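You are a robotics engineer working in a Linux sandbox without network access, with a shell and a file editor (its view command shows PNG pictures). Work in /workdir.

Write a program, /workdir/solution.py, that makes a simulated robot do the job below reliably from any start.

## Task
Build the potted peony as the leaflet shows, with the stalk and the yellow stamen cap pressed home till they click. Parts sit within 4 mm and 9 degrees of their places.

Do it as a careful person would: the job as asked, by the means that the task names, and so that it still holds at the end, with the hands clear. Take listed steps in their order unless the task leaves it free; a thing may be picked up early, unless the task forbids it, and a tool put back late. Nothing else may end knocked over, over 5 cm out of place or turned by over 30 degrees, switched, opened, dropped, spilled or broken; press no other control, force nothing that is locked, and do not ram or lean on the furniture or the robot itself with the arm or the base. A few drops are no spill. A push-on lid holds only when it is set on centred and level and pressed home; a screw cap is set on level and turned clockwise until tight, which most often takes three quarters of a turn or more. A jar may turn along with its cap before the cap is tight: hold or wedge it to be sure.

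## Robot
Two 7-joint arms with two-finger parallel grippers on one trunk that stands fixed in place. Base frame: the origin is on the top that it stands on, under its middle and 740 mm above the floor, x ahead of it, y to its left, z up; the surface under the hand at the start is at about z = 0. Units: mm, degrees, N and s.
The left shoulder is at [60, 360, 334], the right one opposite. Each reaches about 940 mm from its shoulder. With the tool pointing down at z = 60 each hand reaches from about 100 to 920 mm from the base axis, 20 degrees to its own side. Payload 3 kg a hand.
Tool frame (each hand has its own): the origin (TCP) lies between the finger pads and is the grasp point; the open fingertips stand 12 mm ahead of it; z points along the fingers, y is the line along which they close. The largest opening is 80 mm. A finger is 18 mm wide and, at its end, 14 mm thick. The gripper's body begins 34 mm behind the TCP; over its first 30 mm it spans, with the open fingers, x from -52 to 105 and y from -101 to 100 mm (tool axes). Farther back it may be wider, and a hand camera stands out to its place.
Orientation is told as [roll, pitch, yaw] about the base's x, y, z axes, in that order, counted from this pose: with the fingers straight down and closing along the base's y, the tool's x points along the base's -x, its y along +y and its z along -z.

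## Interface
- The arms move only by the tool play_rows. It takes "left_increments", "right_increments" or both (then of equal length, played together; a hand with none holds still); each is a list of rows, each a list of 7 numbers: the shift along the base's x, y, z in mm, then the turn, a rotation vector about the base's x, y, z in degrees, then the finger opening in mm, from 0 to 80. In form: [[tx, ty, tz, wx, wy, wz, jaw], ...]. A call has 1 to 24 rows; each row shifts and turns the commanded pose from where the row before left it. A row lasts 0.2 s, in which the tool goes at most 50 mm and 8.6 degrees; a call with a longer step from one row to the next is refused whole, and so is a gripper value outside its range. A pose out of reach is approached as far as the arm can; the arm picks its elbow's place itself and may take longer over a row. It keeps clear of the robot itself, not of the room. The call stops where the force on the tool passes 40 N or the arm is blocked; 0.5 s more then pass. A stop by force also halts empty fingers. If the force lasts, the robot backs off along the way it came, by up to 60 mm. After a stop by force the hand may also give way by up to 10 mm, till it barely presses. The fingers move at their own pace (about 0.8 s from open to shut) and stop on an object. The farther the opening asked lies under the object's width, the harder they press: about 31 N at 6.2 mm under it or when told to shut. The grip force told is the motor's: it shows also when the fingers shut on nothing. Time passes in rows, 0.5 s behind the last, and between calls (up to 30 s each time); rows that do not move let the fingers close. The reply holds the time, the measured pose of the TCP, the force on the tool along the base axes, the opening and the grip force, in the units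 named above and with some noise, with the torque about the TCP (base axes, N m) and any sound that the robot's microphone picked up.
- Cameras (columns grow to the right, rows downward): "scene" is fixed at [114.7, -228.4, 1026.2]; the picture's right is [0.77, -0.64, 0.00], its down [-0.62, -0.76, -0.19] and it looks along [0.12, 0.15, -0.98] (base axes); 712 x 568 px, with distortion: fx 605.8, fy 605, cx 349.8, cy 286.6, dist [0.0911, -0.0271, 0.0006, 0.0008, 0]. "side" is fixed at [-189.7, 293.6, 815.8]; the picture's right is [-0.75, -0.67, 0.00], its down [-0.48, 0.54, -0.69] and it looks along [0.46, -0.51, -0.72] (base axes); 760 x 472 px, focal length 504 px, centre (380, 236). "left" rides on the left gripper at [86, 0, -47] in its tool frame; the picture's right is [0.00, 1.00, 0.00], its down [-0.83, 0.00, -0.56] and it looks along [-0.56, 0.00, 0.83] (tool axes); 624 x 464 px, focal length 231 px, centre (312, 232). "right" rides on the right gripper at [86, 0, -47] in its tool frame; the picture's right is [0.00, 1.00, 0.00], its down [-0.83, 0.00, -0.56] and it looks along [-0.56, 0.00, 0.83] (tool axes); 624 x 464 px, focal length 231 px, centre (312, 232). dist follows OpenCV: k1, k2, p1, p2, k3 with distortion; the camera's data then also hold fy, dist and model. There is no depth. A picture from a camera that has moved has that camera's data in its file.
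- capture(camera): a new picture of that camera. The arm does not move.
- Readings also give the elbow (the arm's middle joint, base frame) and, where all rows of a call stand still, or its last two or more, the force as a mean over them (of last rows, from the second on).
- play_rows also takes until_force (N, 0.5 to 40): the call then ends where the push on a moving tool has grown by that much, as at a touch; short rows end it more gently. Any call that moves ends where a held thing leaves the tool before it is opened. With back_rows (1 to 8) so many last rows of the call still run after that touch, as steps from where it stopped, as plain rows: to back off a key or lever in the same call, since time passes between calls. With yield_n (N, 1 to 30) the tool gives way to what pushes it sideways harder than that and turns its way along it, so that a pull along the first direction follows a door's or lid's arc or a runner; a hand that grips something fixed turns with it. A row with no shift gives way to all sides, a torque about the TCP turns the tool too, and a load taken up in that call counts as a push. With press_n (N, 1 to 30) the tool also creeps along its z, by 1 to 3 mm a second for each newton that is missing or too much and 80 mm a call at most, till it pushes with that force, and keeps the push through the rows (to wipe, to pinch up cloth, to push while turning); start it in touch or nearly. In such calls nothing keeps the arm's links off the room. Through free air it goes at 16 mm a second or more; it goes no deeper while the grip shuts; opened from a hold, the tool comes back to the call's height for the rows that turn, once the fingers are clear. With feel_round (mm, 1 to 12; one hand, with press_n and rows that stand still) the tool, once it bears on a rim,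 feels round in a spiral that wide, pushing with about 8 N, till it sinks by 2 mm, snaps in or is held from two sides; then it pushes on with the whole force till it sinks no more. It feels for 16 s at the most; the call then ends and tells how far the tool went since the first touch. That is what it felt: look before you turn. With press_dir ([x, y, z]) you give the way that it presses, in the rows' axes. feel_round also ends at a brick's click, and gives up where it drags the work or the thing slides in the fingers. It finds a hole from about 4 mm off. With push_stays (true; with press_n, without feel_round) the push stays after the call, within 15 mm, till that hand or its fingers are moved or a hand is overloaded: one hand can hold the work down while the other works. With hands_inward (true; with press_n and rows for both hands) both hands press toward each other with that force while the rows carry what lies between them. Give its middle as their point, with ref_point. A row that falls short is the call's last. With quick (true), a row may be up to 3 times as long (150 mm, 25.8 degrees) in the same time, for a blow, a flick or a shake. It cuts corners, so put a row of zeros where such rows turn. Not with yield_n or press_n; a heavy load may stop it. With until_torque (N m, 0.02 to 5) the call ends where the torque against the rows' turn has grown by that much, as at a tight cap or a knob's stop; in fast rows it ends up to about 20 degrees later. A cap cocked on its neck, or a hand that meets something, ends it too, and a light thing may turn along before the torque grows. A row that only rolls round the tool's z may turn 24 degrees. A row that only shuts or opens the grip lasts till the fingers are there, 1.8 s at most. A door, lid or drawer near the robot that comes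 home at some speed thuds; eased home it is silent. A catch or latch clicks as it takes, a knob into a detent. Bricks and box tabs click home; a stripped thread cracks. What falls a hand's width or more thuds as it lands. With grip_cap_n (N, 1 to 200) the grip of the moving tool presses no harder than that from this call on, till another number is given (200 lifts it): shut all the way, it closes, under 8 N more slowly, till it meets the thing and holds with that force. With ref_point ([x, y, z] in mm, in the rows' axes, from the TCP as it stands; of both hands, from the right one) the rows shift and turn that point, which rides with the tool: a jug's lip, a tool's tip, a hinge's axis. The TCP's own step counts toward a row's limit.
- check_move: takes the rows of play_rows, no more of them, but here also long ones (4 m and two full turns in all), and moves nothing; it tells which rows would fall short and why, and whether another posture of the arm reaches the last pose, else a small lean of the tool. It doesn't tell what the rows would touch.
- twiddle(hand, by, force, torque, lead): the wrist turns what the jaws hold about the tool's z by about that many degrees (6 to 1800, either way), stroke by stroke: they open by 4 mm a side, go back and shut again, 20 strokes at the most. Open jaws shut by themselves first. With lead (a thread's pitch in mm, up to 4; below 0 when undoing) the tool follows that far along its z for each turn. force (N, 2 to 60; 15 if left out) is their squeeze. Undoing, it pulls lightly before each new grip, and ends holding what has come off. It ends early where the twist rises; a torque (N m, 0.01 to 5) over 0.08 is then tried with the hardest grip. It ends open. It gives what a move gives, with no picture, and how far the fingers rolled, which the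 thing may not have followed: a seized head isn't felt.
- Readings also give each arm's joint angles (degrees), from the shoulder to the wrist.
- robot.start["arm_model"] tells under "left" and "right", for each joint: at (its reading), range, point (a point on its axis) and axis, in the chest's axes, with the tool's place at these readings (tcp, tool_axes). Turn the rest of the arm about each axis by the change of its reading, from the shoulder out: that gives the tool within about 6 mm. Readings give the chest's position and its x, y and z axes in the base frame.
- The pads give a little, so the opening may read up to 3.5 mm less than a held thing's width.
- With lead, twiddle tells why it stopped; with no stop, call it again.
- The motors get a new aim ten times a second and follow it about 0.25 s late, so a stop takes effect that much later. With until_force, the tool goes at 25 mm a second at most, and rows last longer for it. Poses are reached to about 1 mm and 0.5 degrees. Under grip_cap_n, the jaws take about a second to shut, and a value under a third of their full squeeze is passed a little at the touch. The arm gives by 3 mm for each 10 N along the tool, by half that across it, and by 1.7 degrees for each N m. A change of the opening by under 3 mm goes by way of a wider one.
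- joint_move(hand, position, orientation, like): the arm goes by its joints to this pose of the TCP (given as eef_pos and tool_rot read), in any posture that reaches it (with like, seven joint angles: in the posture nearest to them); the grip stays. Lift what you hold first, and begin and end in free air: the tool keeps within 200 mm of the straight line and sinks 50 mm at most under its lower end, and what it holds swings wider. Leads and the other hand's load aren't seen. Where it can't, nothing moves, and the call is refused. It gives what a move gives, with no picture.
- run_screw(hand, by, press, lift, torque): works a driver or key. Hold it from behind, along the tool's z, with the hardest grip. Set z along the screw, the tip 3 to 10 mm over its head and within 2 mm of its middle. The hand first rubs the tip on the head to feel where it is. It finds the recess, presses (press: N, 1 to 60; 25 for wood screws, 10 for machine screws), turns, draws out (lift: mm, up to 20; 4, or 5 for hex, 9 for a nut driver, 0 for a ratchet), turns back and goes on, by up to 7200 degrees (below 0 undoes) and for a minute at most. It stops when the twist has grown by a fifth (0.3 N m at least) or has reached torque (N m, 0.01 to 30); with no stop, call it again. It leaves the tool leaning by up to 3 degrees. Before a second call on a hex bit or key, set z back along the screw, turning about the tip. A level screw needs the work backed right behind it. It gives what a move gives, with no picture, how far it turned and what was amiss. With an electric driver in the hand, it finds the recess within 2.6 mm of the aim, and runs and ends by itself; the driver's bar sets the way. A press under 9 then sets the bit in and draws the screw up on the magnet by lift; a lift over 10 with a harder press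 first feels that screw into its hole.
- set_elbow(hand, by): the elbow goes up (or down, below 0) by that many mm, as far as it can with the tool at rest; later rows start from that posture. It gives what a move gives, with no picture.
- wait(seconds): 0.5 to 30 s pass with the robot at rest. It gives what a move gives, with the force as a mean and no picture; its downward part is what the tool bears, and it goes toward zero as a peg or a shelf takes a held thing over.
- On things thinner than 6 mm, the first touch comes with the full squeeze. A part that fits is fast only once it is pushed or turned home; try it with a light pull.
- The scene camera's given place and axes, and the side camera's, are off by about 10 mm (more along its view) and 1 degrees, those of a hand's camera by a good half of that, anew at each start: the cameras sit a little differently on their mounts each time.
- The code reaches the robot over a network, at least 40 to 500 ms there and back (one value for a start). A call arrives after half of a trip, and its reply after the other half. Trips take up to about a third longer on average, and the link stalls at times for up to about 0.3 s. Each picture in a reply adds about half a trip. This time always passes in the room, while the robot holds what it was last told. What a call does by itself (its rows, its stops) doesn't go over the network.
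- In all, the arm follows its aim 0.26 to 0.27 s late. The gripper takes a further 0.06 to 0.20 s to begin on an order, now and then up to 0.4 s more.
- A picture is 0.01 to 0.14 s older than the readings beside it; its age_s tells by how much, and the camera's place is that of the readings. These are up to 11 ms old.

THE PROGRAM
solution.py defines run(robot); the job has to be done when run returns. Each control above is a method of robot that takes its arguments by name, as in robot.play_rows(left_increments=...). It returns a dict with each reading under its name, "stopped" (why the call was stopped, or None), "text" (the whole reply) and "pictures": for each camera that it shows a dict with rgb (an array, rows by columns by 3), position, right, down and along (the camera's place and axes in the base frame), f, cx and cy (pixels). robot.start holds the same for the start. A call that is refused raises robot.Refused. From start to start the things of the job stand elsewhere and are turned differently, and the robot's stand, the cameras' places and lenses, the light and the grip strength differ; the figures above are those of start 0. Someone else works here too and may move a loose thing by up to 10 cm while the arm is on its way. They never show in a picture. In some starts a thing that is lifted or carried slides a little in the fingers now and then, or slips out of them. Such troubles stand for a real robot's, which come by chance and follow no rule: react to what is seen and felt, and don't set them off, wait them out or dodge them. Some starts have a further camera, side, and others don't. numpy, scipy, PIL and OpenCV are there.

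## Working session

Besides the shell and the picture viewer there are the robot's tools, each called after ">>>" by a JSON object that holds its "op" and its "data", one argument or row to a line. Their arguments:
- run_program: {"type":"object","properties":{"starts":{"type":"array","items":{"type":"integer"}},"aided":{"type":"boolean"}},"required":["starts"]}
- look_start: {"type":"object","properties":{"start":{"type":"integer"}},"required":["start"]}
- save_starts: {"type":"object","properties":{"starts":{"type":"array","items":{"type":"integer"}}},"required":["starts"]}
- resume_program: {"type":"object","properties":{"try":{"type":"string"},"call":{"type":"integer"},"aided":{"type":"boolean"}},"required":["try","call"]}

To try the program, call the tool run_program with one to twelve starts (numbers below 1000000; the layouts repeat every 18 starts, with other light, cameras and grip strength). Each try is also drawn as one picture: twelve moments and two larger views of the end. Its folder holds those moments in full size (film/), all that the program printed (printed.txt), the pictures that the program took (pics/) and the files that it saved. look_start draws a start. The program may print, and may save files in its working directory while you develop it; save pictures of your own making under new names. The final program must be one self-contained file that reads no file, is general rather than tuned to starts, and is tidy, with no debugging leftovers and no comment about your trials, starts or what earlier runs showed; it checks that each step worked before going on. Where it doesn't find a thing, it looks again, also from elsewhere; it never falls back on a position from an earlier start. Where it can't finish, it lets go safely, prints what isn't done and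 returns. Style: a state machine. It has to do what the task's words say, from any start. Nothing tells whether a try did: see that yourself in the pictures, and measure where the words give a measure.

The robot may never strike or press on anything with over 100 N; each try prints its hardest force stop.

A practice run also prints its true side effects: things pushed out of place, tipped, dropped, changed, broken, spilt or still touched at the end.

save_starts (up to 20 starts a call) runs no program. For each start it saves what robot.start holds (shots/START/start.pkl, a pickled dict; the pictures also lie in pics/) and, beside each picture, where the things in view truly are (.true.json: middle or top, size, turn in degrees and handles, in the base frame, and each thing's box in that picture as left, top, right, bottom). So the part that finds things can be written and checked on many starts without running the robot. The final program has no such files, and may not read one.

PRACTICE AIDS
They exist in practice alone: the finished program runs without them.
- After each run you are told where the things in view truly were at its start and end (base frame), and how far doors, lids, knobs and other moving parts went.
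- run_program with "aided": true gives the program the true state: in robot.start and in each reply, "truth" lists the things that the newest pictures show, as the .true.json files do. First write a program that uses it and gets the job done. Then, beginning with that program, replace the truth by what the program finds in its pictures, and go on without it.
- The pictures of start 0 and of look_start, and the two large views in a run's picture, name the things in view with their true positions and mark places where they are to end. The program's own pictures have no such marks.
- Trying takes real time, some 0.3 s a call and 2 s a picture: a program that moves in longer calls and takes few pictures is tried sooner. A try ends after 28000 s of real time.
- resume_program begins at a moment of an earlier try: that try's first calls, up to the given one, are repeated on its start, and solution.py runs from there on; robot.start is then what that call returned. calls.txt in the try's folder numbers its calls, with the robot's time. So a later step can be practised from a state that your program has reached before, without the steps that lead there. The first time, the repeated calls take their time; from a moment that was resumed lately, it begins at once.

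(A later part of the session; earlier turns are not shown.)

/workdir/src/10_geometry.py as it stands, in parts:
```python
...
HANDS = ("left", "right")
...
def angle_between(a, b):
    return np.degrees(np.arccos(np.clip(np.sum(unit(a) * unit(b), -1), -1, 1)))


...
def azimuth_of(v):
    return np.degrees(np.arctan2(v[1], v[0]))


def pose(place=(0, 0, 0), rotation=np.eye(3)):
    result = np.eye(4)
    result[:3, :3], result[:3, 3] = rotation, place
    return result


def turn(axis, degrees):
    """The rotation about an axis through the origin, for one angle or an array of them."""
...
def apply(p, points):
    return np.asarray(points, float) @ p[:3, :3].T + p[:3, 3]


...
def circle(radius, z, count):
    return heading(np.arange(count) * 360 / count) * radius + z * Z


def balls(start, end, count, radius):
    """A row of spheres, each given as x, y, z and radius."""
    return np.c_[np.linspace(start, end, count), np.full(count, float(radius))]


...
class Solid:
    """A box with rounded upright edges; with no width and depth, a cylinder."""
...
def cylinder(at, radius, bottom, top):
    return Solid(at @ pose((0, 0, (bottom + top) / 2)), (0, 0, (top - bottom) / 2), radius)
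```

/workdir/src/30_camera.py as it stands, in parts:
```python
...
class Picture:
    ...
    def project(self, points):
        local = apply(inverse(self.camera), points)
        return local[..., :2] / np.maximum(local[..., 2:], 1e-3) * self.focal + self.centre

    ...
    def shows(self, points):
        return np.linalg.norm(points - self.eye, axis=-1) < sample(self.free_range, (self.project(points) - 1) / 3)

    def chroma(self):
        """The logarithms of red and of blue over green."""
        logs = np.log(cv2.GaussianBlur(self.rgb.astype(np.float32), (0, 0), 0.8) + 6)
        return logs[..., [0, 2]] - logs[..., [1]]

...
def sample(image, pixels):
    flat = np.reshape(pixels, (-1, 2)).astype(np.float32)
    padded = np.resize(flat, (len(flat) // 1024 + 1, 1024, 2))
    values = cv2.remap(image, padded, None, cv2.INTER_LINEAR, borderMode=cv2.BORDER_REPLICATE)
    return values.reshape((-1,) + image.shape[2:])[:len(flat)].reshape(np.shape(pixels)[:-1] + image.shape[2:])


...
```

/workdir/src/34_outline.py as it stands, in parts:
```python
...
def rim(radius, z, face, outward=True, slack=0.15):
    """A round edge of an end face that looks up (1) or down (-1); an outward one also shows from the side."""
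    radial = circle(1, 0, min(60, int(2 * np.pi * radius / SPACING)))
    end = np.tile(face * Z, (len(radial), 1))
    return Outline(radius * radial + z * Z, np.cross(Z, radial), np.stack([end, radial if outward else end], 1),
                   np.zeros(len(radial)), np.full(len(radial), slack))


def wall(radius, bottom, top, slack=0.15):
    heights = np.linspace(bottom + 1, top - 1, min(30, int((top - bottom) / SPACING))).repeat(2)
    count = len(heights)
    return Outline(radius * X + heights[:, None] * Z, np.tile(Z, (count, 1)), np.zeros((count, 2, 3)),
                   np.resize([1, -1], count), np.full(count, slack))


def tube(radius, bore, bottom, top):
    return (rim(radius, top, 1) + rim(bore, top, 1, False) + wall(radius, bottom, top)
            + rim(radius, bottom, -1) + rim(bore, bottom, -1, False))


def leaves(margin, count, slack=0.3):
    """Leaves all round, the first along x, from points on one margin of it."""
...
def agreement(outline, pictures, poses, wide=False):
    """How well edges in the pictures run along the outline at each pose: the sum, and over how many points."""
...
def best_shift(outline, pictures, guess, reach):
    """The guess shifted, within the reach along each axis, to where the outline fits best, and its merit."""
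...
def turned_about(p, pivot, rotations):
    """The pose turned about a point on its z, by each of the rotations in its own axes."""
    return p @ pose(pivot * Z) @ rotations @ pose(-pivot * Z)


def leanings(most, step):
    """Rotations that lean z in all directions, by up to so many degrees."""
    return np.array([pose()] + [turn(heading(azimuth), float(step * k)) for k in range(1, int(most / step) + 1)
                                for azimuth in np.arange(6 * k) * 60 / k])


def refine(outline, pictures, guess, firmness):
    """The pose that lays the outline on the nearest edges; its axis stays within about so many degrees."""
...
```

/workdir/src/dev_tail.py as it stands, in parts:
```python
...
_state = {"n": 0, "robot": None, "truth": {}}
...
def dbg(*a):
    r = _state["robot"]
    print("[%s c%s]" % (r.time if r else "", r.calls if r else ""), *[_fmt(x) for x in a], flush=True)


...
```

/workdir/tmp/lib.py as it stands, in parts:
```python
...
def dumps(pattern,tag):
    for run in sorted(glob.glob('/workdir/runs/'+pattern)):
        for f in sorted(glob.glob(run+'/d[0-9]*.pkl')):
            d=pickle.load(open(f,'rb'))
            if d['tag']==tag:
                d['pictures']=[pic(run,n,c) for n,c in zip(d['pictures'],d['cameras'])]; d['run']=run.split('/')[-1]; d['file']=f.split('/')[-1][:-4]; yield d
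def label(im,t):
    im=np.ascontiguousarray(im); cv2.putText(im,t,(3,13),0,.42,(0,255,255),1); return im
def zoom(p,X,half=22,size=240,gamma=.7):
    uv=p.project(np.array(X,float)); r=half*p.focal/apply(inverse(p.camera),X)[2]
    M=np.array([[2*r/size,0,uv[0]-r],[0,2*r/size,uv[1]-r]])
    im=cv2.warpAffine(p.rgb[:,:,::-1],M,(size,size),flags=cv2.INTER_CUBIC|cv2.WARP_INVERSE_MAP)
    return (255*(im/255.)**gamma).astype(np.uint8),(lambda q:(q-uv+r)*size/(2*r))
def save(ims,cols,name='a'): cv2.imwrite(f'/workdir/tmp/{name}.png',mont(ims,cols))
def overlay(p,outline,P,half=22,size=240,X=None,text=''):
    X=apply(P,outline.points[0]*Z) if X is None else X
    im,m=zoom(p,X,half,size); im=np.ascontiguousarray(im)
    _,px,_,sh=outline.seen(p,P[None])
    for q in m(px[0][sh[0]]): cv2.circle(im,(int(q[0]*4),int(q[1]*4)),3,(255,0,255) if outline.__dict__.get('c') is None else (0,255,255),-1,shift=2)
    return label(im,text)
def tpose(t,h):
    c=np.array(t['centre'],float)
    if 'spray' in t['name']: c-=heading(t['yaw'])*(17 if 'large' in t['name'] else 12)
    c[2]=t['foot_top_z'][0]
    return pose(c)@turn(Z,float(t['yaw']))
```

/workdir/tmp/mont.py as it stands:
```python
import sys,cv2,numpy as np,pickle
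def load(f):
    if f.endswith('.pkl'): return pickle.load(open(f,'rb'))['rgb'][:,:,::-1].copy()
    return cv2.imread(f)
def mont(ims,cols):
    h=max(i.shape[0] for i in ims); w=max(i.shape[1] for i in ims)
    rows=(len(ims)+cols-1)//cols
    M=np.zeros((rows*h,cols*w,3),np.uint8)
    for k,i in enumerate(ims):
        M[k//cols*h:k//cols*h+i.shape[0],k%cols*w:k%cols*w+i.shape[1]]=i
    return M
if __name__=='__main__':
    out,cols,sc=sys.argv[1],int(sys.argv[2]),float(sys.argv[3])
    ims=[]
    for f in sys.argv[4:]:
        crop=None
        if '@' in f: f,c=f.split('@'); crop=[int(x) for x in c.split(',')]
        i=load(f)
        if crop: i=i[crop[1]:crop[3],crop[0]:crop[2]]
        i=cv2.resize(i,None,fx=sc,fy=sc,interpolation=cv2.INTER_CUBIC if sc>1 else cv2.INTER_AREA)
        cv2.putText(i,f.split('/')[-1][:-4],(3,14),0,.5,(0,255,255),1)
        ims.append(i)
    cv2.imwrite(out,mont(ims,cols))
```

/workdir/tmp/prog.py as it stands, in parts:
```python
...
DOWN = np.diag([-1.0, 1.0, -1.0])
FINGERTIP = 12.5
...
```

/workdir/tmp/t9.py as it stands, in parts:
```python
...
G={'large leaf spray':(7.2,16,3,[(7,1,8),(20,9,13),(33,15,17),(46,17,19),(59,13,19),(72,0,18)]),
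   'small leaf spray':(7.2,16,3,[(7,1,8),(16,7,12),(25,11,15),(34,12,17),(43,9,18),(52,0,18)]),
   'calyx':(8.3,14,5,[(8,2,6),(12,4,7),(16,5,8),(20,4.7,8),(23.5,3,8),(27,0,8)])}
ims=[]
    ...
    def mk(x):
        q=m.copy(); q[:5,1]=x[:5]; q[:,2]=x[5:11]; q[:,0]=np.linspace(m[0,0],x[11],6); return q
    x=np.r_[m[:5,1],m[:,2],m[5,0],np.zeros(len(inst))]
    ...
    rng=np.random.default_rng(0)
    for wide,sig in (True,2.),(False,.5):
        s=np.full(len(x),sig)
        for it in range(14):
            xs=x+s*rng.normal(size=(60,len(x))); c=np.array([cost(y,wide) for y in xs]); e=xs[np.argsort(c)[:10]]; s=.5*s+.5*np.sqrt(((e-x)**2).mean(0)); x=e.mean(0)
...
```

View /workdir/tmp/a.png

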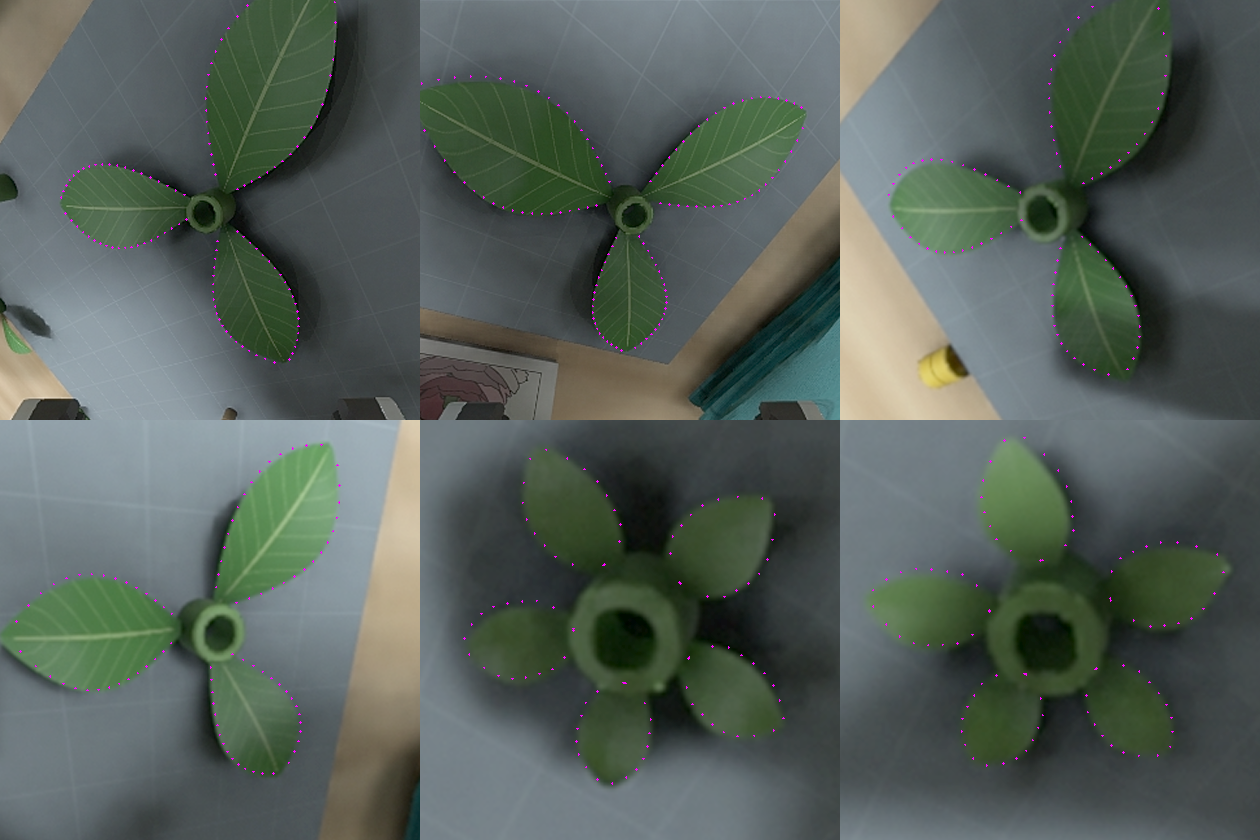

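```bash
cd /workdir; sed -i "s/^G={'large leaf spray'.*/G={/; s/for it in range(14)/for it in range(30)/; s/q\[:5,1\]=x\[:5\]/q[1:5,1]=x[1:5]; q[0,1]=1.6/; s/(True,2.),(False,.5)/(True,1.),(False,.6)/; s/(7,1,8),(16,7,12),(25,11,15),(34,12,17),(43,9,18),(52,0,18)/(7,1,5.5),(16,7,10.5),(25,11,14.7),(34,12,17.7),(43,9,19),(51,0,18.5)/; s/(8,2,6),(12,4,7),(16,5,8),(20,4.7,8),(23.5,3,8),(27,0,8)/(8,2,7),(12,4,9),(16,5.4,10.4),(20,5.3,11.5),(23.5,3.6,12),(27,0,12)/" tmp/t9.py; python3 tmp/t9.py
cat > tmp/t10.py <<'E'
exec(open('/workdir/tmp/lib.py').read())
G={'large petal ring':(7.4,16,(38,56),(20,36)),'medium petal ring':(7.4,16,(30,46),(20,36)),'small petal ring':(7.4,16,(16,32),(16,32)),'weighted pot':(0,0,(36,52),(54,70))}
ims=[]
for n,(r,h,rr,zz) in G.items():
    inst=[]
    for d in dumps('011*','close'):
        t=d['thing']
        if t['name']!=n or t['tilt']>3: continue
        full=rim(r,h,1)+rim(4.6,h,1,False)+wall(r,h-8,h) if r else rim(45.5,66,1)+rim(42,66,1,False)
        s,P=best_shift(full,d['pictures'],tpose(t,h),(12,12,3) if r else (3,3,2))
        if s>10: inst.append([d['pictures'],refine(full,d['pictures'],P,.1)])
        print(n,round(s),inst[-1][1][:3,3]-tpose(t,h)[:3,3])
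    def heat(rr,zz,st):
        R=np.arange(rr[0],rr[1],st); Zs=np.arange(zz[0],zz[1],st); M=np.zeros((len(Zs),len(R)))
        for j,r_ in enumerate(R):
            o=rim(r_,0,1)
            for ps,P in inst:
                a,c=agreement(o,ps,np.array([P@pose(z*Z) for z in Zs])); M[:,j]+=a/c/len(inst)
        from scipy.ndimage import maximum_filter
        pk=np.argwhere((M==maximum_filter(M,5))&(M>.3)); print(' peaks',sorted([(round(M[i,j],2).item(),R[j].item(),Zs[i].item()) for i,j in pk])[::-1][:6])
        ims.append(label(cv2.resize(cv2.applyColorMap((np.clip(M[::-1],0,1)*255).astype(np.uint8),cv2.COLORMAP_JET),(256,256),interpolation=0),f'{n[:9]} {rr} {zz}'))
    heat(rr,zz,.25)
    if not r:
        heat((2,14),(54,70),.25)
        for p in inst[0][0]+inst[1][0][:1]: ims.append(zoom(p,apply(inst[0][1] if p in inst[0][0] else inst[1][1],62*Z),16,256)[0])
save(ims,4)
E
python3 tmp/t10.py
```

```text
small leaf spray -0.7486316389588004 [[7.0, 1.6, 4.8], [16.0, 7.5, 10.7], [25.0, 11.8, 15.4], [34.0, 12.5, 18.4], [43.0, 8.8, 19.1], [52.0, 0.0, 17.4]] [ 0.14  0.49 -0.55]
calyx -0.7695195791414823 [[8.0, 1.6, 7.0], [11.7, 4.3, 9.7], [15.5, 5.7, 11.7], [19.2, 5.5, 12.9], [22.9, 3.9, 13.0], [26.6, 0.0, 11.9]] [0.01 0.29]
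large petal ring 64 [-0.7   0.45 -0.47]
large petal ring 85 [-0.04  0.03 -0.42]
large petal ring 101 [-0.16 -0.1  -0.56]
 peaks [(0.42, 47.5, 32.0), (0.4, 52.75, 26.5), (0.39, 51.75, 27.75), (0.33, 49.5, 30.0)]
medium petal ring 94 [-0.84 -0.35 -0.98]
medium petal ring -18 [-98.84 147.65  -8.98]
medium petal ring 98 [-0.16  1.   -0.79]
 peaks [(0.45, 37.75, 31.75), (0.38, 42.75, 26.0), (0.35, 39.75, 29.5), (0.3, 44.75, 23.5)]
small petal ring 99 [-0.46  1.22 -0.95]
small petal ring 104 [ 0.37  0.89 -0.53]
 peaks [(0.65, 25.0, 26.5), (0.58, 27.75, 22.25), (0.51, 26.25, 24.75), (0.38, 29.5, 18.5), (0.36, 21.5, 31.25), (0.34, 26.75, 17.5)]
weighted pot 62 [-1.04  0.38  1.26]
weighted pot 64 [-1.52 -0.09  1.04]
weighted pot 79 [ 1.33 -2.78  0.29]
 peaks [(0.74, 45.75, 65.75), (0.66, 49.25, 65.25), (0.64, 45.25, 59.5), (0.62, 45.5, 69.25), (0.61, 48.25, 66.5), (0.57, 46.75, 68.0)]
 peaks [(0.74, 6.25, 61.0), (0.68, 9.5, 60.0), (0.64, 7.5, 64.0), (0.5, 8.25, 56.75), (0.47, 7.75, 58.0), (0.43, 4.75, 58.0)]
```

View /workdir/tmp/a.png

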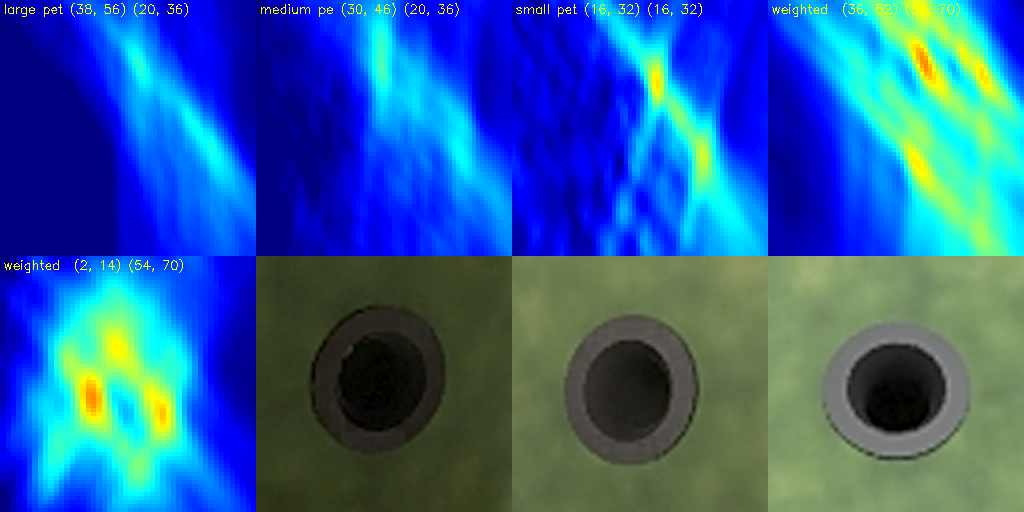

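```bash
cd /workdir; cat > tmp/t6.py <<'E'
exec(open('/workdir/tmp/lib.py').read())
ims=[]
for d in dumps('011*','close'):
    n=d['thing']['name']
    if n=='stamen cap' or n=='flower stalk' and d['run'][-2:]!='12' or n=='stem sleeve' and d['thing']['tilt']>10:
        print(d['run'],d['thing'])
        for p in d['pictures']: ims.append(label(zoom(p,d['target'],17,280)[0],n))
save(ims,4)
E
python3 tmp/t6.py
```

```text
011_start0 {'name': 'stem sleeve', 'centre': [157.0, 55.0, 6.0], 'size': [14.0, 14.0, 25.0], 'yaw': -86.0, 'tilt': 90, 'foot_top_z': [-3.0, 16.0]}
011_start0 {'name': 'stamen cap', 'centre': [159.0, 138.0, 8.0], 'size': [16.0, 16.0, 20.0], 'yaw': -90.0, 'tilt': 90, 'foot_top_z': [-2.0, 17.0]}
011_start0 {'name': 'flower stalk', 'centre': [429.0, -299.0, 113.0], 'size': [14.0, 14.0, 210.0], 'yaw': -90.0, 'tilt': 1, 'foot_top_z': [8.0, 218.0]}
011_start1 {'name': 'stamen cap', 'centre': [338.0, 51.0, 18.0], 'size': [16.0, 16.0, 20.0], 'yaw': 17.0, 'tilt': 0, 'foot_top_z': [8.0, 28.0]}
011_start1 {'name': 'flower stalk', 'centre': [429.0, -199.0, 113.0], 'size': [14.0, 14.0, 210.0], 'yaw': -90.0, 'tilt': 1, 'foot_top_z': [8.0, 218.0]}
011_start12 {'name': 'stamen cap', 'centre': [434.0, -368.0, 18.0], 'size': [16.0, 16.0, 20.0], 'yaw': -132.0, 'tilt': 0, 'foot_top_z': [8.0, 28.0]}
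```

View /workdir/tmp/a.png

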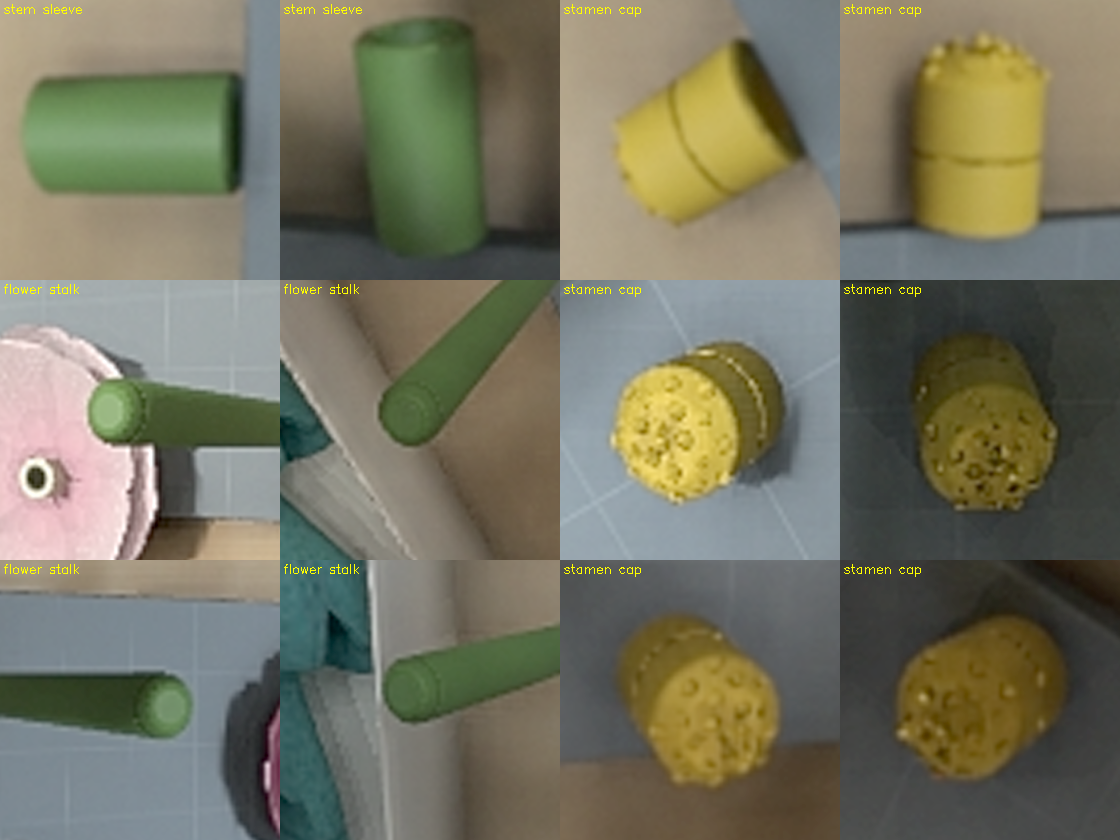

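```bash
cd /workdir; cat > tmp/t10.py <<'E'
exec(open('/workdir/tmp/lib.py').read())
from scipy.ndimage import maximum_filter
def heat(inst,rr,zz,st,face=1,mk=None):
    R=np.arange(rr[0],rr[1],st); Zs=np.arange(zz[0],zz[1],st); M=np.zeros((len(Zs),len(R)))
    for j,r_ in enumerate(R):
        o=rim(r_,0,face)
        for ps,P in inst:
            a,c=agreement(o,ps,np.array([P@pose(z*Z) for z in Zs])); M[:,j]+=a/np.maximum(c,1)/len(inst)
    pk=np.argwhere((M==maximum_filter(M,5))&(M>.3)); print(' peaks',rr,zz,sorted([(round(M[i,j],2).item(),round(R[j],2).item(),round(Zs[i],2).item()) for i,j in pk])[::-1][:5])
def walls_(inst,rr,a,b):
    R=np.arange(*rr,.1); v=[np.mean([(lambda t:t[0][0]/t[1][0])(agreement(wall(r,a,b),ps,P[None])) for ps,P in inst]) for r in R]; print(' wall',a,b,R[np.argmax(v)],max(v))
O={'stamen cap':(rim(8,17,1)+wall(8,0,17)+rim(8,0,-1),1),'flower stalk':(rim(2.4,210,1,False)+rim(4,208,1)+wall(4,170,208),1),'weighted pot':(rim(6.3,62,1,False)+rim(9.4,62,1),1)}
ims=[]
for n,(o,_) in O.items():
    inst=[]
    for d in dumps('011*','close'):
        t=d['thing']
        if t['name']!=n or t['tilt']>5: continue
        s,P=best_shift(o,d['pictures'],tpose(t,0),(12,12,3))
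        P=refine(o,d['pictures'],P,.1 if 'stalk' not in n else 5)
        if 'stalk' in n: P=refine(o+wall(4,60,170),d['pictures'],P,5)
        inst.append([d['pictures'],P]); print(n,round(s),P[:3,3]-tpose(t,0)[:3,3],P[:3,2],t['tilt'])
    if 'cap' in n: heat(inst,(5,10),(13,22),.2); heat(inst,(6,10),(-3,12),.2,-1); walls_(inst,(7,9),1,8); walls_(inst,(7,9),10,17)
    if 'stalk' in n:
        heat(inst,(1.5,5),(204,213),.2); heat(inst,(5,9),(46,62),.25); walls_(inst,(3,5),170,205)
        for ps,P in inst[:2]:
            for p in ps: ims.append(zoom(p,apply(P,50*Z),24,250)[0])
    if 'pot' in n: heat(inst,(4,12),(58,66),.2); heat(inst,(43,52),(57,70),.25)
save(ims,4)
# colours
import json
rows={}
for s in range(18):
    st=pickle.load(open(f'/workdir/shots/{s}/start.pkl','rb'))
    tr={}
    for g in glob.glob(f'/workdir/shots/{s}/pics/*.true.json'):
        t=json.load(open(g))
        for x in (t if isinstance(t,list) else t['things']): tr[x['name']]=x
    pickle.dump(tr,open(f'/workdir/tmp/truth{s}.pkl','wb'))
for sv in dumps('011*','survey'):
  for h in HANDS:
    out={}
    for p in sv['pictures']:
        if p.hand!=h: continue
        ch=p.chroma(); m=sv['mat']
        pts={'mat':apply(m,np.random.uniform((-140,-270,8),(140,270,8),(300,3))),'wood':apply(m,np.random.uniform((-230,-270,0),(-160,270,0),(300,3)))}
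        for t in p.truth or []:
            n=t['name']; P=tpose(t,0) if 'yaw' in t else None
            if t.get('tilt',0)>5: continue
            if 'ring' in n: pts[n[:5]+'R']=apply(P,circle(.3*t['size'][0],18,12))
            if 'spray' in n: pts[n[:5]+'S']=apply(P,circle(34,17,3))
            if 'pot' in n: pts['moss']=apply(P,circle(25,60,12))
            if 'cap' in n: pts['cap']=apply(P,[[0,0,15]])
            if 'sleeve' in n: pts['sleeve']=apply(P,[[0,0,12]])
            if 'calyx' in n: pts['calyx']=apply(P,circle(16,11,5))
        for k,q in pts.items(): out.setdefault(k,[]).extend(sample(ch,p.project(q))[p.shows(q)])
    print(sv['run'][4:],h[0],*['%s%s'%(k,np.median(out[k],0).round(2)) for k in sorted(out) if len(out[k])])
E
python3 tmp/t10.py
```

```text
stamen cap 91 [ 0.28 -0.09  0.57] [-0.  0.  1.] 0
stamen cap 104 [ 0.07 -0.2  -0.19] [-0. -0.  1.] 0
 peaks (5, 10) (13, 22) [(0.95, 7.8, 16.6), (0.51, 6.0, 20.4)]
 peaks (6, 10) (-3, 12) [(1.06, 7.6, 0.0), (1.05, 8.0, 1.2), (0.98, 6.6, -2.8), (0.81, 6.0, 11.8), (0.61, 8.2, 6.8)]
 wall 1 8 7.799999999999997 0.9273271555147764
 wall 10 17 7.799999999999997 0.9865529025823836
flower stalk 94 [ 1.31 -0.65 -0.21] [-0.01  0.01  1.  ] 1
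flower stalk 104 [ 0.91 -0.83  0.03] [-0.01  0.01  1.  ] 1
flower stalk 102 [-2.14  0.93 -0.49] [ 0.02 -0.01  1.  ] 1
 peaks (1.5, 5) (204, 213) [(0.76, 3.5, 209.4), (0.71, 3.9, 208.2)]
 peaks (5, 9) (46, 62) [(0.56, 7.5, 52.5), (0.55, 7.25, 54.5)]
 wall 170 205 3.8000000000000007 1.1423536389774007
weighted pot 98 [0.28 0.16 2.49] [-0. -0.  1.] 0
weighted pot 108 [-0.01 -0.16  2.19] [-0. -0.  1.] 0
weighted pot 103 [-0.04 -0.27  2.22] [ 0. -0.  1.] 0
 peaks (4, 12) (58, 66) [(1.16, 6.0, 62.8), (1.04, 9.2, 62.0), (0.76, 8.2, 58.6), (0.75, 7.2, 65.8), (0.71, 4.4, 59.6)]
 peaks (43, 52) (57, 70) [(1.18, 44.25, 67.75), (1.04, 48.0, 66.75), (1.0, 43.75, 61.5), (0.8, 48.25, 63.25), (0.73, 48.0, 57.0)]
start0 l calyx[-0.35 -0.5 ] largeR[0.14 0.05] largeS[-0.39 -0.51] mat[-0.12  0.06] mediuR[0.47 0.21] moss[-0.24 -0.52] sleeve[-0.39 -0.54] smallR[0.99 0.31] smallS[-0.37 -0.44] wood[ 0.11 -0.2 ]
start0 r calyx[-0.29 -0.57] largeR[0.2 0. ] largeS[-0.41 -0.62] mat[-0.07  0.  ] mediuR[0.53 0.16] moss[-0.19 -0.59] sleeve[-0.28 -0.53] smallR[1.1  0.27] smallS[-0.39 -0.59] wood[ 0.16 -0.26]
start1 l cap[ 0.15 -1.01] largeR[0.16 0.06] largeS[-0.41 -0.51] mat[-0.12  0.06] mediuR[0.51 0.22] moss[-0.24 -0.52] sleeve[-0.38 -0.58] smallR[1.07 0.34] smallS[-0.39 -0.49] wood[ 0.12 -0.22]
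start1 r cap[ 0.14 -0.97] largeR[0.15 0.07] largeS[-0.47 -0.55] mat[-0.13  0.07] mediuR[0.51 0.23] moss[-0.25 -0.51] sleeve[-0.4  -0.57] smallR[1.05 0.35] smallS[-0.47 -0.58] wood[ 0.11 -0.2 ]
start12 l calyx[-0.29 -0.53] cap[ 0.13 -0.57] largeR[0.18 0.03] largeS[-0.37 -0.56] mat[-0.07  0.03] mediuR[0.55 0.18] moss[-0.19 -0.55] sleeve[-0.33 -0.52] smallS[-0.35 -0.51] wood[ 0.15 -0.24]
start12 r calyx[-0.29 -0.55] cap[ 0.23 -1.13] largeR[0.21 0.03] largeS[-0.4  -0.59] mat[-0.06  0.03] mediuR[0.58 0.19] moss[-0.18 -0.55] sleeve[-0.29 -0.51] smallS[-0.39 -0.58] wood[ 0.16 -0.23]
```

View /workdir/tmp/a.png

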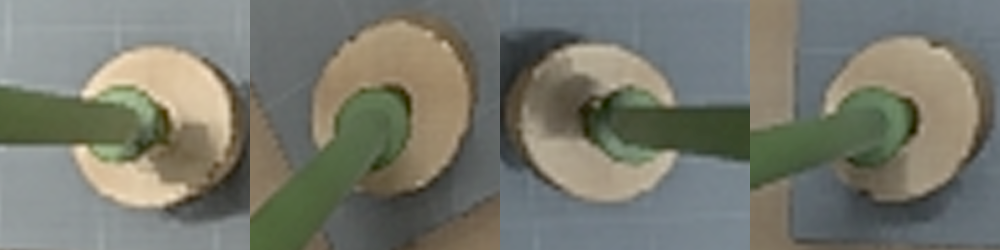

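```bash
cd /workdir; cat >> src/34_outline.py <<'E'
@dataclass
class Shape:
    """What a thing is known by in a picture: a small core, and all its edges, which repeat so often round its axis."""
    core: Outline
    whole: Outline
    folds: int = 0

    def swing(self, pictures, guess):
        """The guess leant and spun about its core to where the far edges fit best."""
        spins = turn(Z, np.arange(0, 360 / self.folds, 3.0) if self.folds else np.zeros(1))
        rotations = (leanings(12, 3)[:, None] @ spins).reshape(-1, 4, 4)
        poses = turned_about(guess, self.core.points[0, 2], rotations)
        total, count = agreement(self.whole, pictures, poses, wide=True)
        return poses[np.argmax(total - 0.2 * count)]

    def fit(self, pictures, guesses, reach, firmness=15):
        """The pose near one of the guesses that the pictures bear out, or None."""
        placed = sorted((best_shift(self.core, pictures, guess, reach) for guess in guesses), key=lambda p: -p[0])
        poses = [refine(self.core, pictures, p, min(firmness, 5)) for _, p in placed[:4]]
        if self.whole is not self.core:
            poses = [refine(self.whole, pictures, self.swing(pictures, p), firmness) for p in poses]
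        total, count = agreement(self.whole, pictures, np.array(poses))
        best = poses[np.argmax(total - 0.3 * count)]
        total, count = np.array([agreement(self.core, [picture], best[None]) for picture in pictures])[..., 0].T
        dbg_fit(self, pictures, poses, best, total, count)  #DBG
        return best if (total >= 0.4 * count).all() and total.sum() > 0.5 * count.sum() and count.min() >= 10 else None


E
cat > src/36_parts.py <<'E'
# ---------------------------------------------------------------------------------------------------- the parts

@dataclass
class Grip:
    """How the fingers take a part: the tool's pose in the part's frame before and after they shut."""
    cost: float
    taken: np.ndarray
    held: np.ndarray
    opening: float
    width: float


@dataclass
class Kind:
    """A sort of part. Its length is that of its hub; its sight, the elevations from which the hub shows."""
    colour: str
    length: float
    radius: float
    shape: Shape
    bulk: list
    grips: list
    sight: tuple = (15, 25, 35)
    rolls: bool = False

    def solids(self, place, slop=0.0):
        return [Solid(place @ s.at, (s.half[0], s.half[1], s.half[2] + slop), s.radius + slop) for s in self.bulk]

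    def spheres(self):
        """Spheres that cover the part."""
        if self.radius < 10:
            return balls(4 * Z, (self.length - 4) * Z, int(self.length / 14) + 1, self.radius + 4)
        height = max(s.at[2, 3] + s.half[2] for s in self.bulk)
        return np.c_[np.r_[circle(self.radius - 10, height / 2 + 3, 12), [10 * Z]], np.full(13, height / 2 + 2)]


def side_grips(place, roll, spins, opening, width, leans=(0, 15, -15, 28, -28)):
    """The fingers shut on two sides; the tool may lean about the line along which they shut."""
    tools = [(abs(lean) / 1.5, turn(Z, float(spin)) @ pose(place, DOWN) @ turn(Z, float(roll + flip)) @ turn(Y, float(lean)))
             for spin in spins for flip in (0, 180) for lean in leans]
    return [Grip(cost, tool, tool, opening, width) for cost, tool in tools]


def rim_grips(place, lean, settled):
    """One finger in the bowl and one outside; the ring swings round till its petals lie flat between them."""
    return [Grip(0, *[turn(Z, float(spin)) @ pose(place) @ turn(Y, float(angle)) @ pose(rotation=DOWN) @ turn(Z, roll)
                      for angle in (lean, settled)], 28, 11)
            for spin in range(0, 360, 15) for roll in (90.0, -90.0)]


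def lying_grips(kind, place):
    """Slanting grips near the top end of a part that lies on its side, with a corner of the fingertips lowest."""
    upward = turn(Z, azimuth_of(place[2, :3]))
    ends = [pose()] + [pose(kind.length * Z) @ turn(X, 180.0)] * (kind is SLEEVE)
    grips = []
    for slant, flip, inset, end in itertools.product((40, 47, 55, 65, 70), (0.0, 180.0), (2, 5, 8), ends):
        corner = pose((1 - kind.radius, 0, kind.length - inset)) @ turn(Y, float(slant)) @ pose(rotation=DOWN)
        tool = corner @ pose((-9, 0, -FINGERTIP)) @ turn(Z, flip)
        grips.append(Grip(abs(slant - 47) / 3 + 2 * abs(inset - 4), upward @ end @ tool, tool, 2 * kind.radius + 14,
                          2 * kind.radius))
    return grips


def hub(radius, top, wall_from):
    return rim(radius, top - 0.4, 1) + rim(BORE, top - 0.3, 1, False) + wall(radius, wall_from, top)


def spray(margin, grip_at, width):
    reach, half_width = margin[-1][0], max(point[1] for point in margin)
    blades = [Solid(turn(Z, 120.0 * k) @ pose((0.6 * reach, 0, 13)), (0.4 * reach - half_width, 0, 8), half_width + 1)
              for k in range(3)]
    return Kind("green", 16, reach, Shape(hub(7.2, 16, 5), hub(7.2, 16, 5) + leaves(margin, 3), 3),
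                blades + [cylinder(pose(), 9, 0, 16)], side_grips((grip_at, 0, 20), 0, (0, 120, 240), width + 20, width),
                (20, 30, 40))


def petal_ring(colour, inner, outer, grips, sight):
    """A bowl of two layers of petals, each given by the radius and the height of its rim."""
    core = hub(7.4, 16, 7)
    bulk = [cylinder(pose(), 0.65 * outer[0], 0, 12), cylinder(pose(), outer[0] + 1.5, 12, inner[1] + 1)]
    return Kind(colour, 16, outer[0], Shape(core, core + rim(*inner, 1, slack=0.8) + rim(*outer, 1, slack=0.8)),
                bulk, grips, sight)


def stalk_tip(length):
    """The edges of so much of the stalk's upper end."""
    return rim(3.9, 208.2, 1) + rim(2.5, 210, 1, False) + wall(3.85, 210 - length, 209)


def plain(outline):
    return Shape(outline, outline)


BORE = 4.65
ALL_ROUND = range(0, 180, 15)
SOCKET_MOUTH, SOCKET_FLOOR, COLLAR_TOP = 65, 36, 56.5
SOCKET = rim(6, SOCKET_MOUTH, 1, False) + rim(9.2, 64.4, 1)
STALK_FOOT = rim(3.9, 1.5, -1) + wall(3.85, 1, 52) + rim(7.2, 55, 1) + rim(7.2, 52.5, -1)

POT = Kind("green", 0, 44, Shape(SOCKET, SOCKET + rim(44.25, 70, 1, False, 0.3) + rim(48, 69, 1, slack=0.3)),
           [cylinder(pose(), 50, 0, 71)], [])
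STALK = Kind("green", 210, 4, Shape(stalk_tip(25), stalk_tip(25) + wall(3.85, 60, 185)),
             [cylinder(pose(), 4, 0, 210)], side_grips((0, 0, 200), 0, ALL_ROUND, 30, 7.5, (0, 15, -15)), (20, 30, 40), True)
SLEEVE = Kind("green", 25, 7, plain(tube(7, BORE, 0.2, 24.7)), [cylinder(pose(), 7, 0, 25)],
              side_grips((0, 0, 20.5), 0, ALL_ROUND, 32, 13.5), rolls=True)
CAP = Kind("yellow", 20, 8, plain(rim(7.8, 16.8, 1) + wall(7.8, 0, 17) + rim(7.7, 0.3, -1) + rim(5.5, 0, -1, False, 0.4)
                                  + rim(7.8, 9, 0) + rim(5.5, 19.6, 1, slack=0.5)),
           [cylinder(pose(), 8, 0, 20)], side_grips((0, 0, 23), 0, ALL_ROUND, 32, 15, (0, 15, -15)), rolls=True)
LARGE_SPRAY = spray([(7, 1.8, 5.7), (19.9, 9.8, 11.3), (32.8, 15.9, 16.1), (45.7, 16.9, 19.1), (58.6, 11.7, 19.7),
                     (71.5, 0, 18.1)], 42, 34)
SMALL_SPRAY = spray([(7, 1.6, 4.8), (16, 7.4, 10.7), (25, 11.7, 15.4), (34, 12.3, 18.4), (43, 8.6, 19.1), (52, 0, 17.6)],
                    31, 25)
SEPAL = [(8, 1.6, 7), (11.7, 4.3, 9.7), (15.5, 5.7, 11.7), (19.2, 5.5, 12.9), (22.9, 3.9, 13), (26.6, 0, 11.9)]
CALYX = Kind("green", 14, 26.6, Shape(hub(8.3, 14.3, 2), hub(8.3, 14.3, 2) + leaves(SEPAL, 5), 5),
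             [cylinder(pose(), 27, 0, 15)], side_grips((3, 0, 15), 90, range(0, 360, 72), 66, 46), (20, 30, 40))
LARGE_RING = petal_ring("pale", (47.5, 31.5), (52.5, 26.3), rim_grips((45, 0, 30), 31, 48), (27, 33, 39))
MEDIUM_RING = petal_ring("pink", (37.75, 31), (42.75, 25.2), rim_grips((36, 0, 30.5), 26, 43), (32, 38, 44))
SMALL_RING = petal_ring("red", (25, 25.8), (27.75, 21.5), side_grips((0, 0, 24), 0, ALL_ROUND, 72, 53.5), (36, 42, 48))

# In the leaflet's order.
PARTS = {"pot": POT, "stalk": STALK, "large leaf spray": LARGE_SPRAY, "lower sleeve": SLEEVE,
         "small leaf spray": SMALL_SPRAY, "upper sleeve": SLEEVE, "calyx": CALYX, "large petal ring": LARGE_RING,
         "medium petal ring": MEDIUM_RING, "small petal ring": SMALL_RING, "stamen cap": CAP}
TIP_HEIGHT = SOCKET_FLOOR + STALK.length


def seat_height(name):
    """How high over the pot's bottom the part's foot belongs."""
    if name == "stalk":
        return SOCKET_FLOOR
    below = list(PARTS)[2:list(PARTS).index(name)]
    return SOCKET_FLOOR + COLLAR_TOP + sum(PARTS[other].length for other in below)


E
cat >> src/dev_tail.py <<'E'


def dbg_fit(shape, pictures, poses, best, total, count):
    _state["fit"] = (total / np.maximum(count, 1), count)
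    if _state["robot"] is not None:
        t, c = agreement(shape.whole, pictures, np.array(poses))
        dbg("  fit", [p.number for p in pictures], total / np.maximum(count, 1), count, (t - .3 * c).round(), best)
E
cat > tmp/t11.py <<'E'
exec(open('/workdir/tmp/lib.py').read())
N={'weighted pot':'pot','flower stalk':'stalk','stem sleeve':'lower sleeve'}
def guesses(kind,spot):
    piv=kind.shape.core.points[0,2]
    up=turned_about(pose(spot),piv if kind is not STALK else 0,leanings(*{id(POT):(12,12),id(STALK):(0,1)}.get(id(kind),(36,12))))
    ly=[pose((*spot[:2],12))@turn(Z,float(a))@turn(Y,90.)@pose(-kind.length/2*Z) for a in range(0,360,15)] if kind.rolls and kind is not STALK else []
    return list(up)+ly
ims=[]; rng=np.random.default_rng(1)
for d in dumps('011*','close'):
    t=d['thing']; k=PARTS[N.get(t['name'],t['name'])]; T=tpose(t,0); spot=np.r_[T[:2,3]+rng.uniform(-5,5,2),4]
    t0=time.time(); P=k.shape.fit(d['pictures'],guesses(k,spot),(14,14,9))
    if P is None: print(d['run'][4:],t['name'],'NONE',_state['fit']); continue
    print(d['run'][4:],t['name'],t['tilt'],'%.1f'%angle_between(P[:3,2],Z),(P[:3,3]-T[:3,3]).round(1),round((azimuth_of(P[:3,0])-t['yaw']+20)%(360/k.shape.folds)-20,1) if k.shape.folds else '',*_state['fit'],'%.1f'%(time.time()-t0))
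    if t['tilt']>5:
        for p in d['pictures']: ims.append(overlay(p,k.shape.whole,P,k.radius+10,280,apply(P,10*Z)))
save(ims,4)
E
python3 tmp/t11.py | sort -k2,4
```

```text
start0 calyx 0 0.9 [-1.1 -1.7 -0.1] -0.2 [0.97 0.91] [80. 80.] 4.7
start12 calyx 0 1.1 [-2.2  1.2 -0.8] 0.4 [0.97 0.86] [80. 80.] 3.3
start1 calyx 31 30.7 [ 5.9  0.5 16.5] 4.3 [0.63 0.83] [80. 80.] 3.2
start0 flower stalk 1 0.9 [ 1.4 -0.5 -0.1]  [0.7 0.9] [66. 66.] 0.6
start1 flower stalk 1 0.8 [ 1.1 -0.8  0.3]  [1.02 0.91] [66. 66.] 0.6
start12 flower stalk 1 1.2 [-2.1  1.  -0.4]  [0.98 0.94] [66. 66.] 0.5
start0 large leaf spray NONE (array([0.01, 0.07]), array([56., 72.]))
start1 large leaf spray 0 0.3 [-0.9 -2.3  0.1] -0.7 [0.86 0.87] [72. 72.] 6.7
start12 large leaf spray 0 0.6 [-0.7 -2.   0.1] -0.8 [0.81 0.81] [72. 72.] 6.1
start0 large petal ring 0 1.0 [-0.7  0.1 -0.1]  [0.93 0.73] [69. 69.] 1.7
start1 large petal ring 0 1.7 [ 0.4 -0.  -0.1]  [0.71 1.12] [69. 69.] 1.3
start12 large petal ring 0 0.5 [-0.1 -0.2 -0.2]  [0.97 1.07] [69. 69.] 1.5
start0 medium petal ring 0 0.6 [-0.9 -0.5 -0.6]  [1.08 1.1 ] [69. 69.] 2.2
start1 medium petal ring NONE (array([0.16, 0.06]), array([69., 69.]))
start12 medium petal ring 0 0.7 [-0.   0.8 -0.4]  [1.11 1.1 ] [69. 69.] 1.9
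start0 small leaf spray 0 0.8 [-0.5 -0.1 -0.7] -0.1 [0.8  0.92] [72. 72.] 6.2
start1 small leaf spray 0 0.6 [-0.  -0.  -0.1] 0.2 [1.01 0.88] [72. 72.] 5.1
start12 small leaf spray 0 0.9 [ 0.6  0.4 -0.4] -0.6 [0.91 0.77] [72. 72.] 5.0
start0 small petal ring 0 1.6 [-0.8  1.4 -0.6]  [1.13 1.06] [69. 69.] 2.2
start1 small petal ring 0 0.5 [ 0.3  0.8 -0.2]  [1.12 1.16] [69. 69.] 1.6
start12 small petal ring 36 35.7 [ 6.8 -0.2 21.6]  [0.76 1.11] [69. 69.] 1.9
start1 stamen cap 0 0.5 [ 0.2 -0.1  0.8]  [0.79 0.82] [119. 117.] 2.2
start12 stamen cap 0 0.7 [ 0.1 -0.3  0. ]  [0.77 0.71] [117. 119.] 2.3
start0 stamen cap 90 87.7 [ 9.5 -0.1  9. ]  [0.73 0.4 ] [135. 123.] 2.7
start0 stem sleeve 0 0.3 [-0.1  0.3  0.4]  [0.55 1.01] [104. 104.] 2.3
start1 stem sleeve 0 0.4 [-0.  -0.1  0.4]  [0.85 1.01] [104. 104.] 2.4
start1 stem sleeve 0 0.7 [ 0.3 -0.3 -0.2]  [0.93 1.08] [104. 103.] 2.2
start12 stem sleeve 0 0.8 [-0.3  0.   0.1]  [0.91 0.97] [104. 104.] 2.2
start12 stem sleeve 0 1.5 [0.4 0.2 0.1]  [0.72 0.93] [104. 104.] 1.7
start0 stem sleeve 90 88.9 [12.1  1.2  8.8]  [0.96 0.7 ] [106. 106.] 2.4
start0 weighted pot 0 0.3 [0.5 0.1 0.1]  [1.09 1.16] [72. 72.] 1.2
start1 weighted pot 0 0.1 [-0.1 -0.  -0.2]  [1.05 1.13] [72. 72.] 1.1
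start12 weighted pot 0 0.1 [ 0.1 -0.2  0.1]  [1.01 1.12] [72. 72.] 0.8
```

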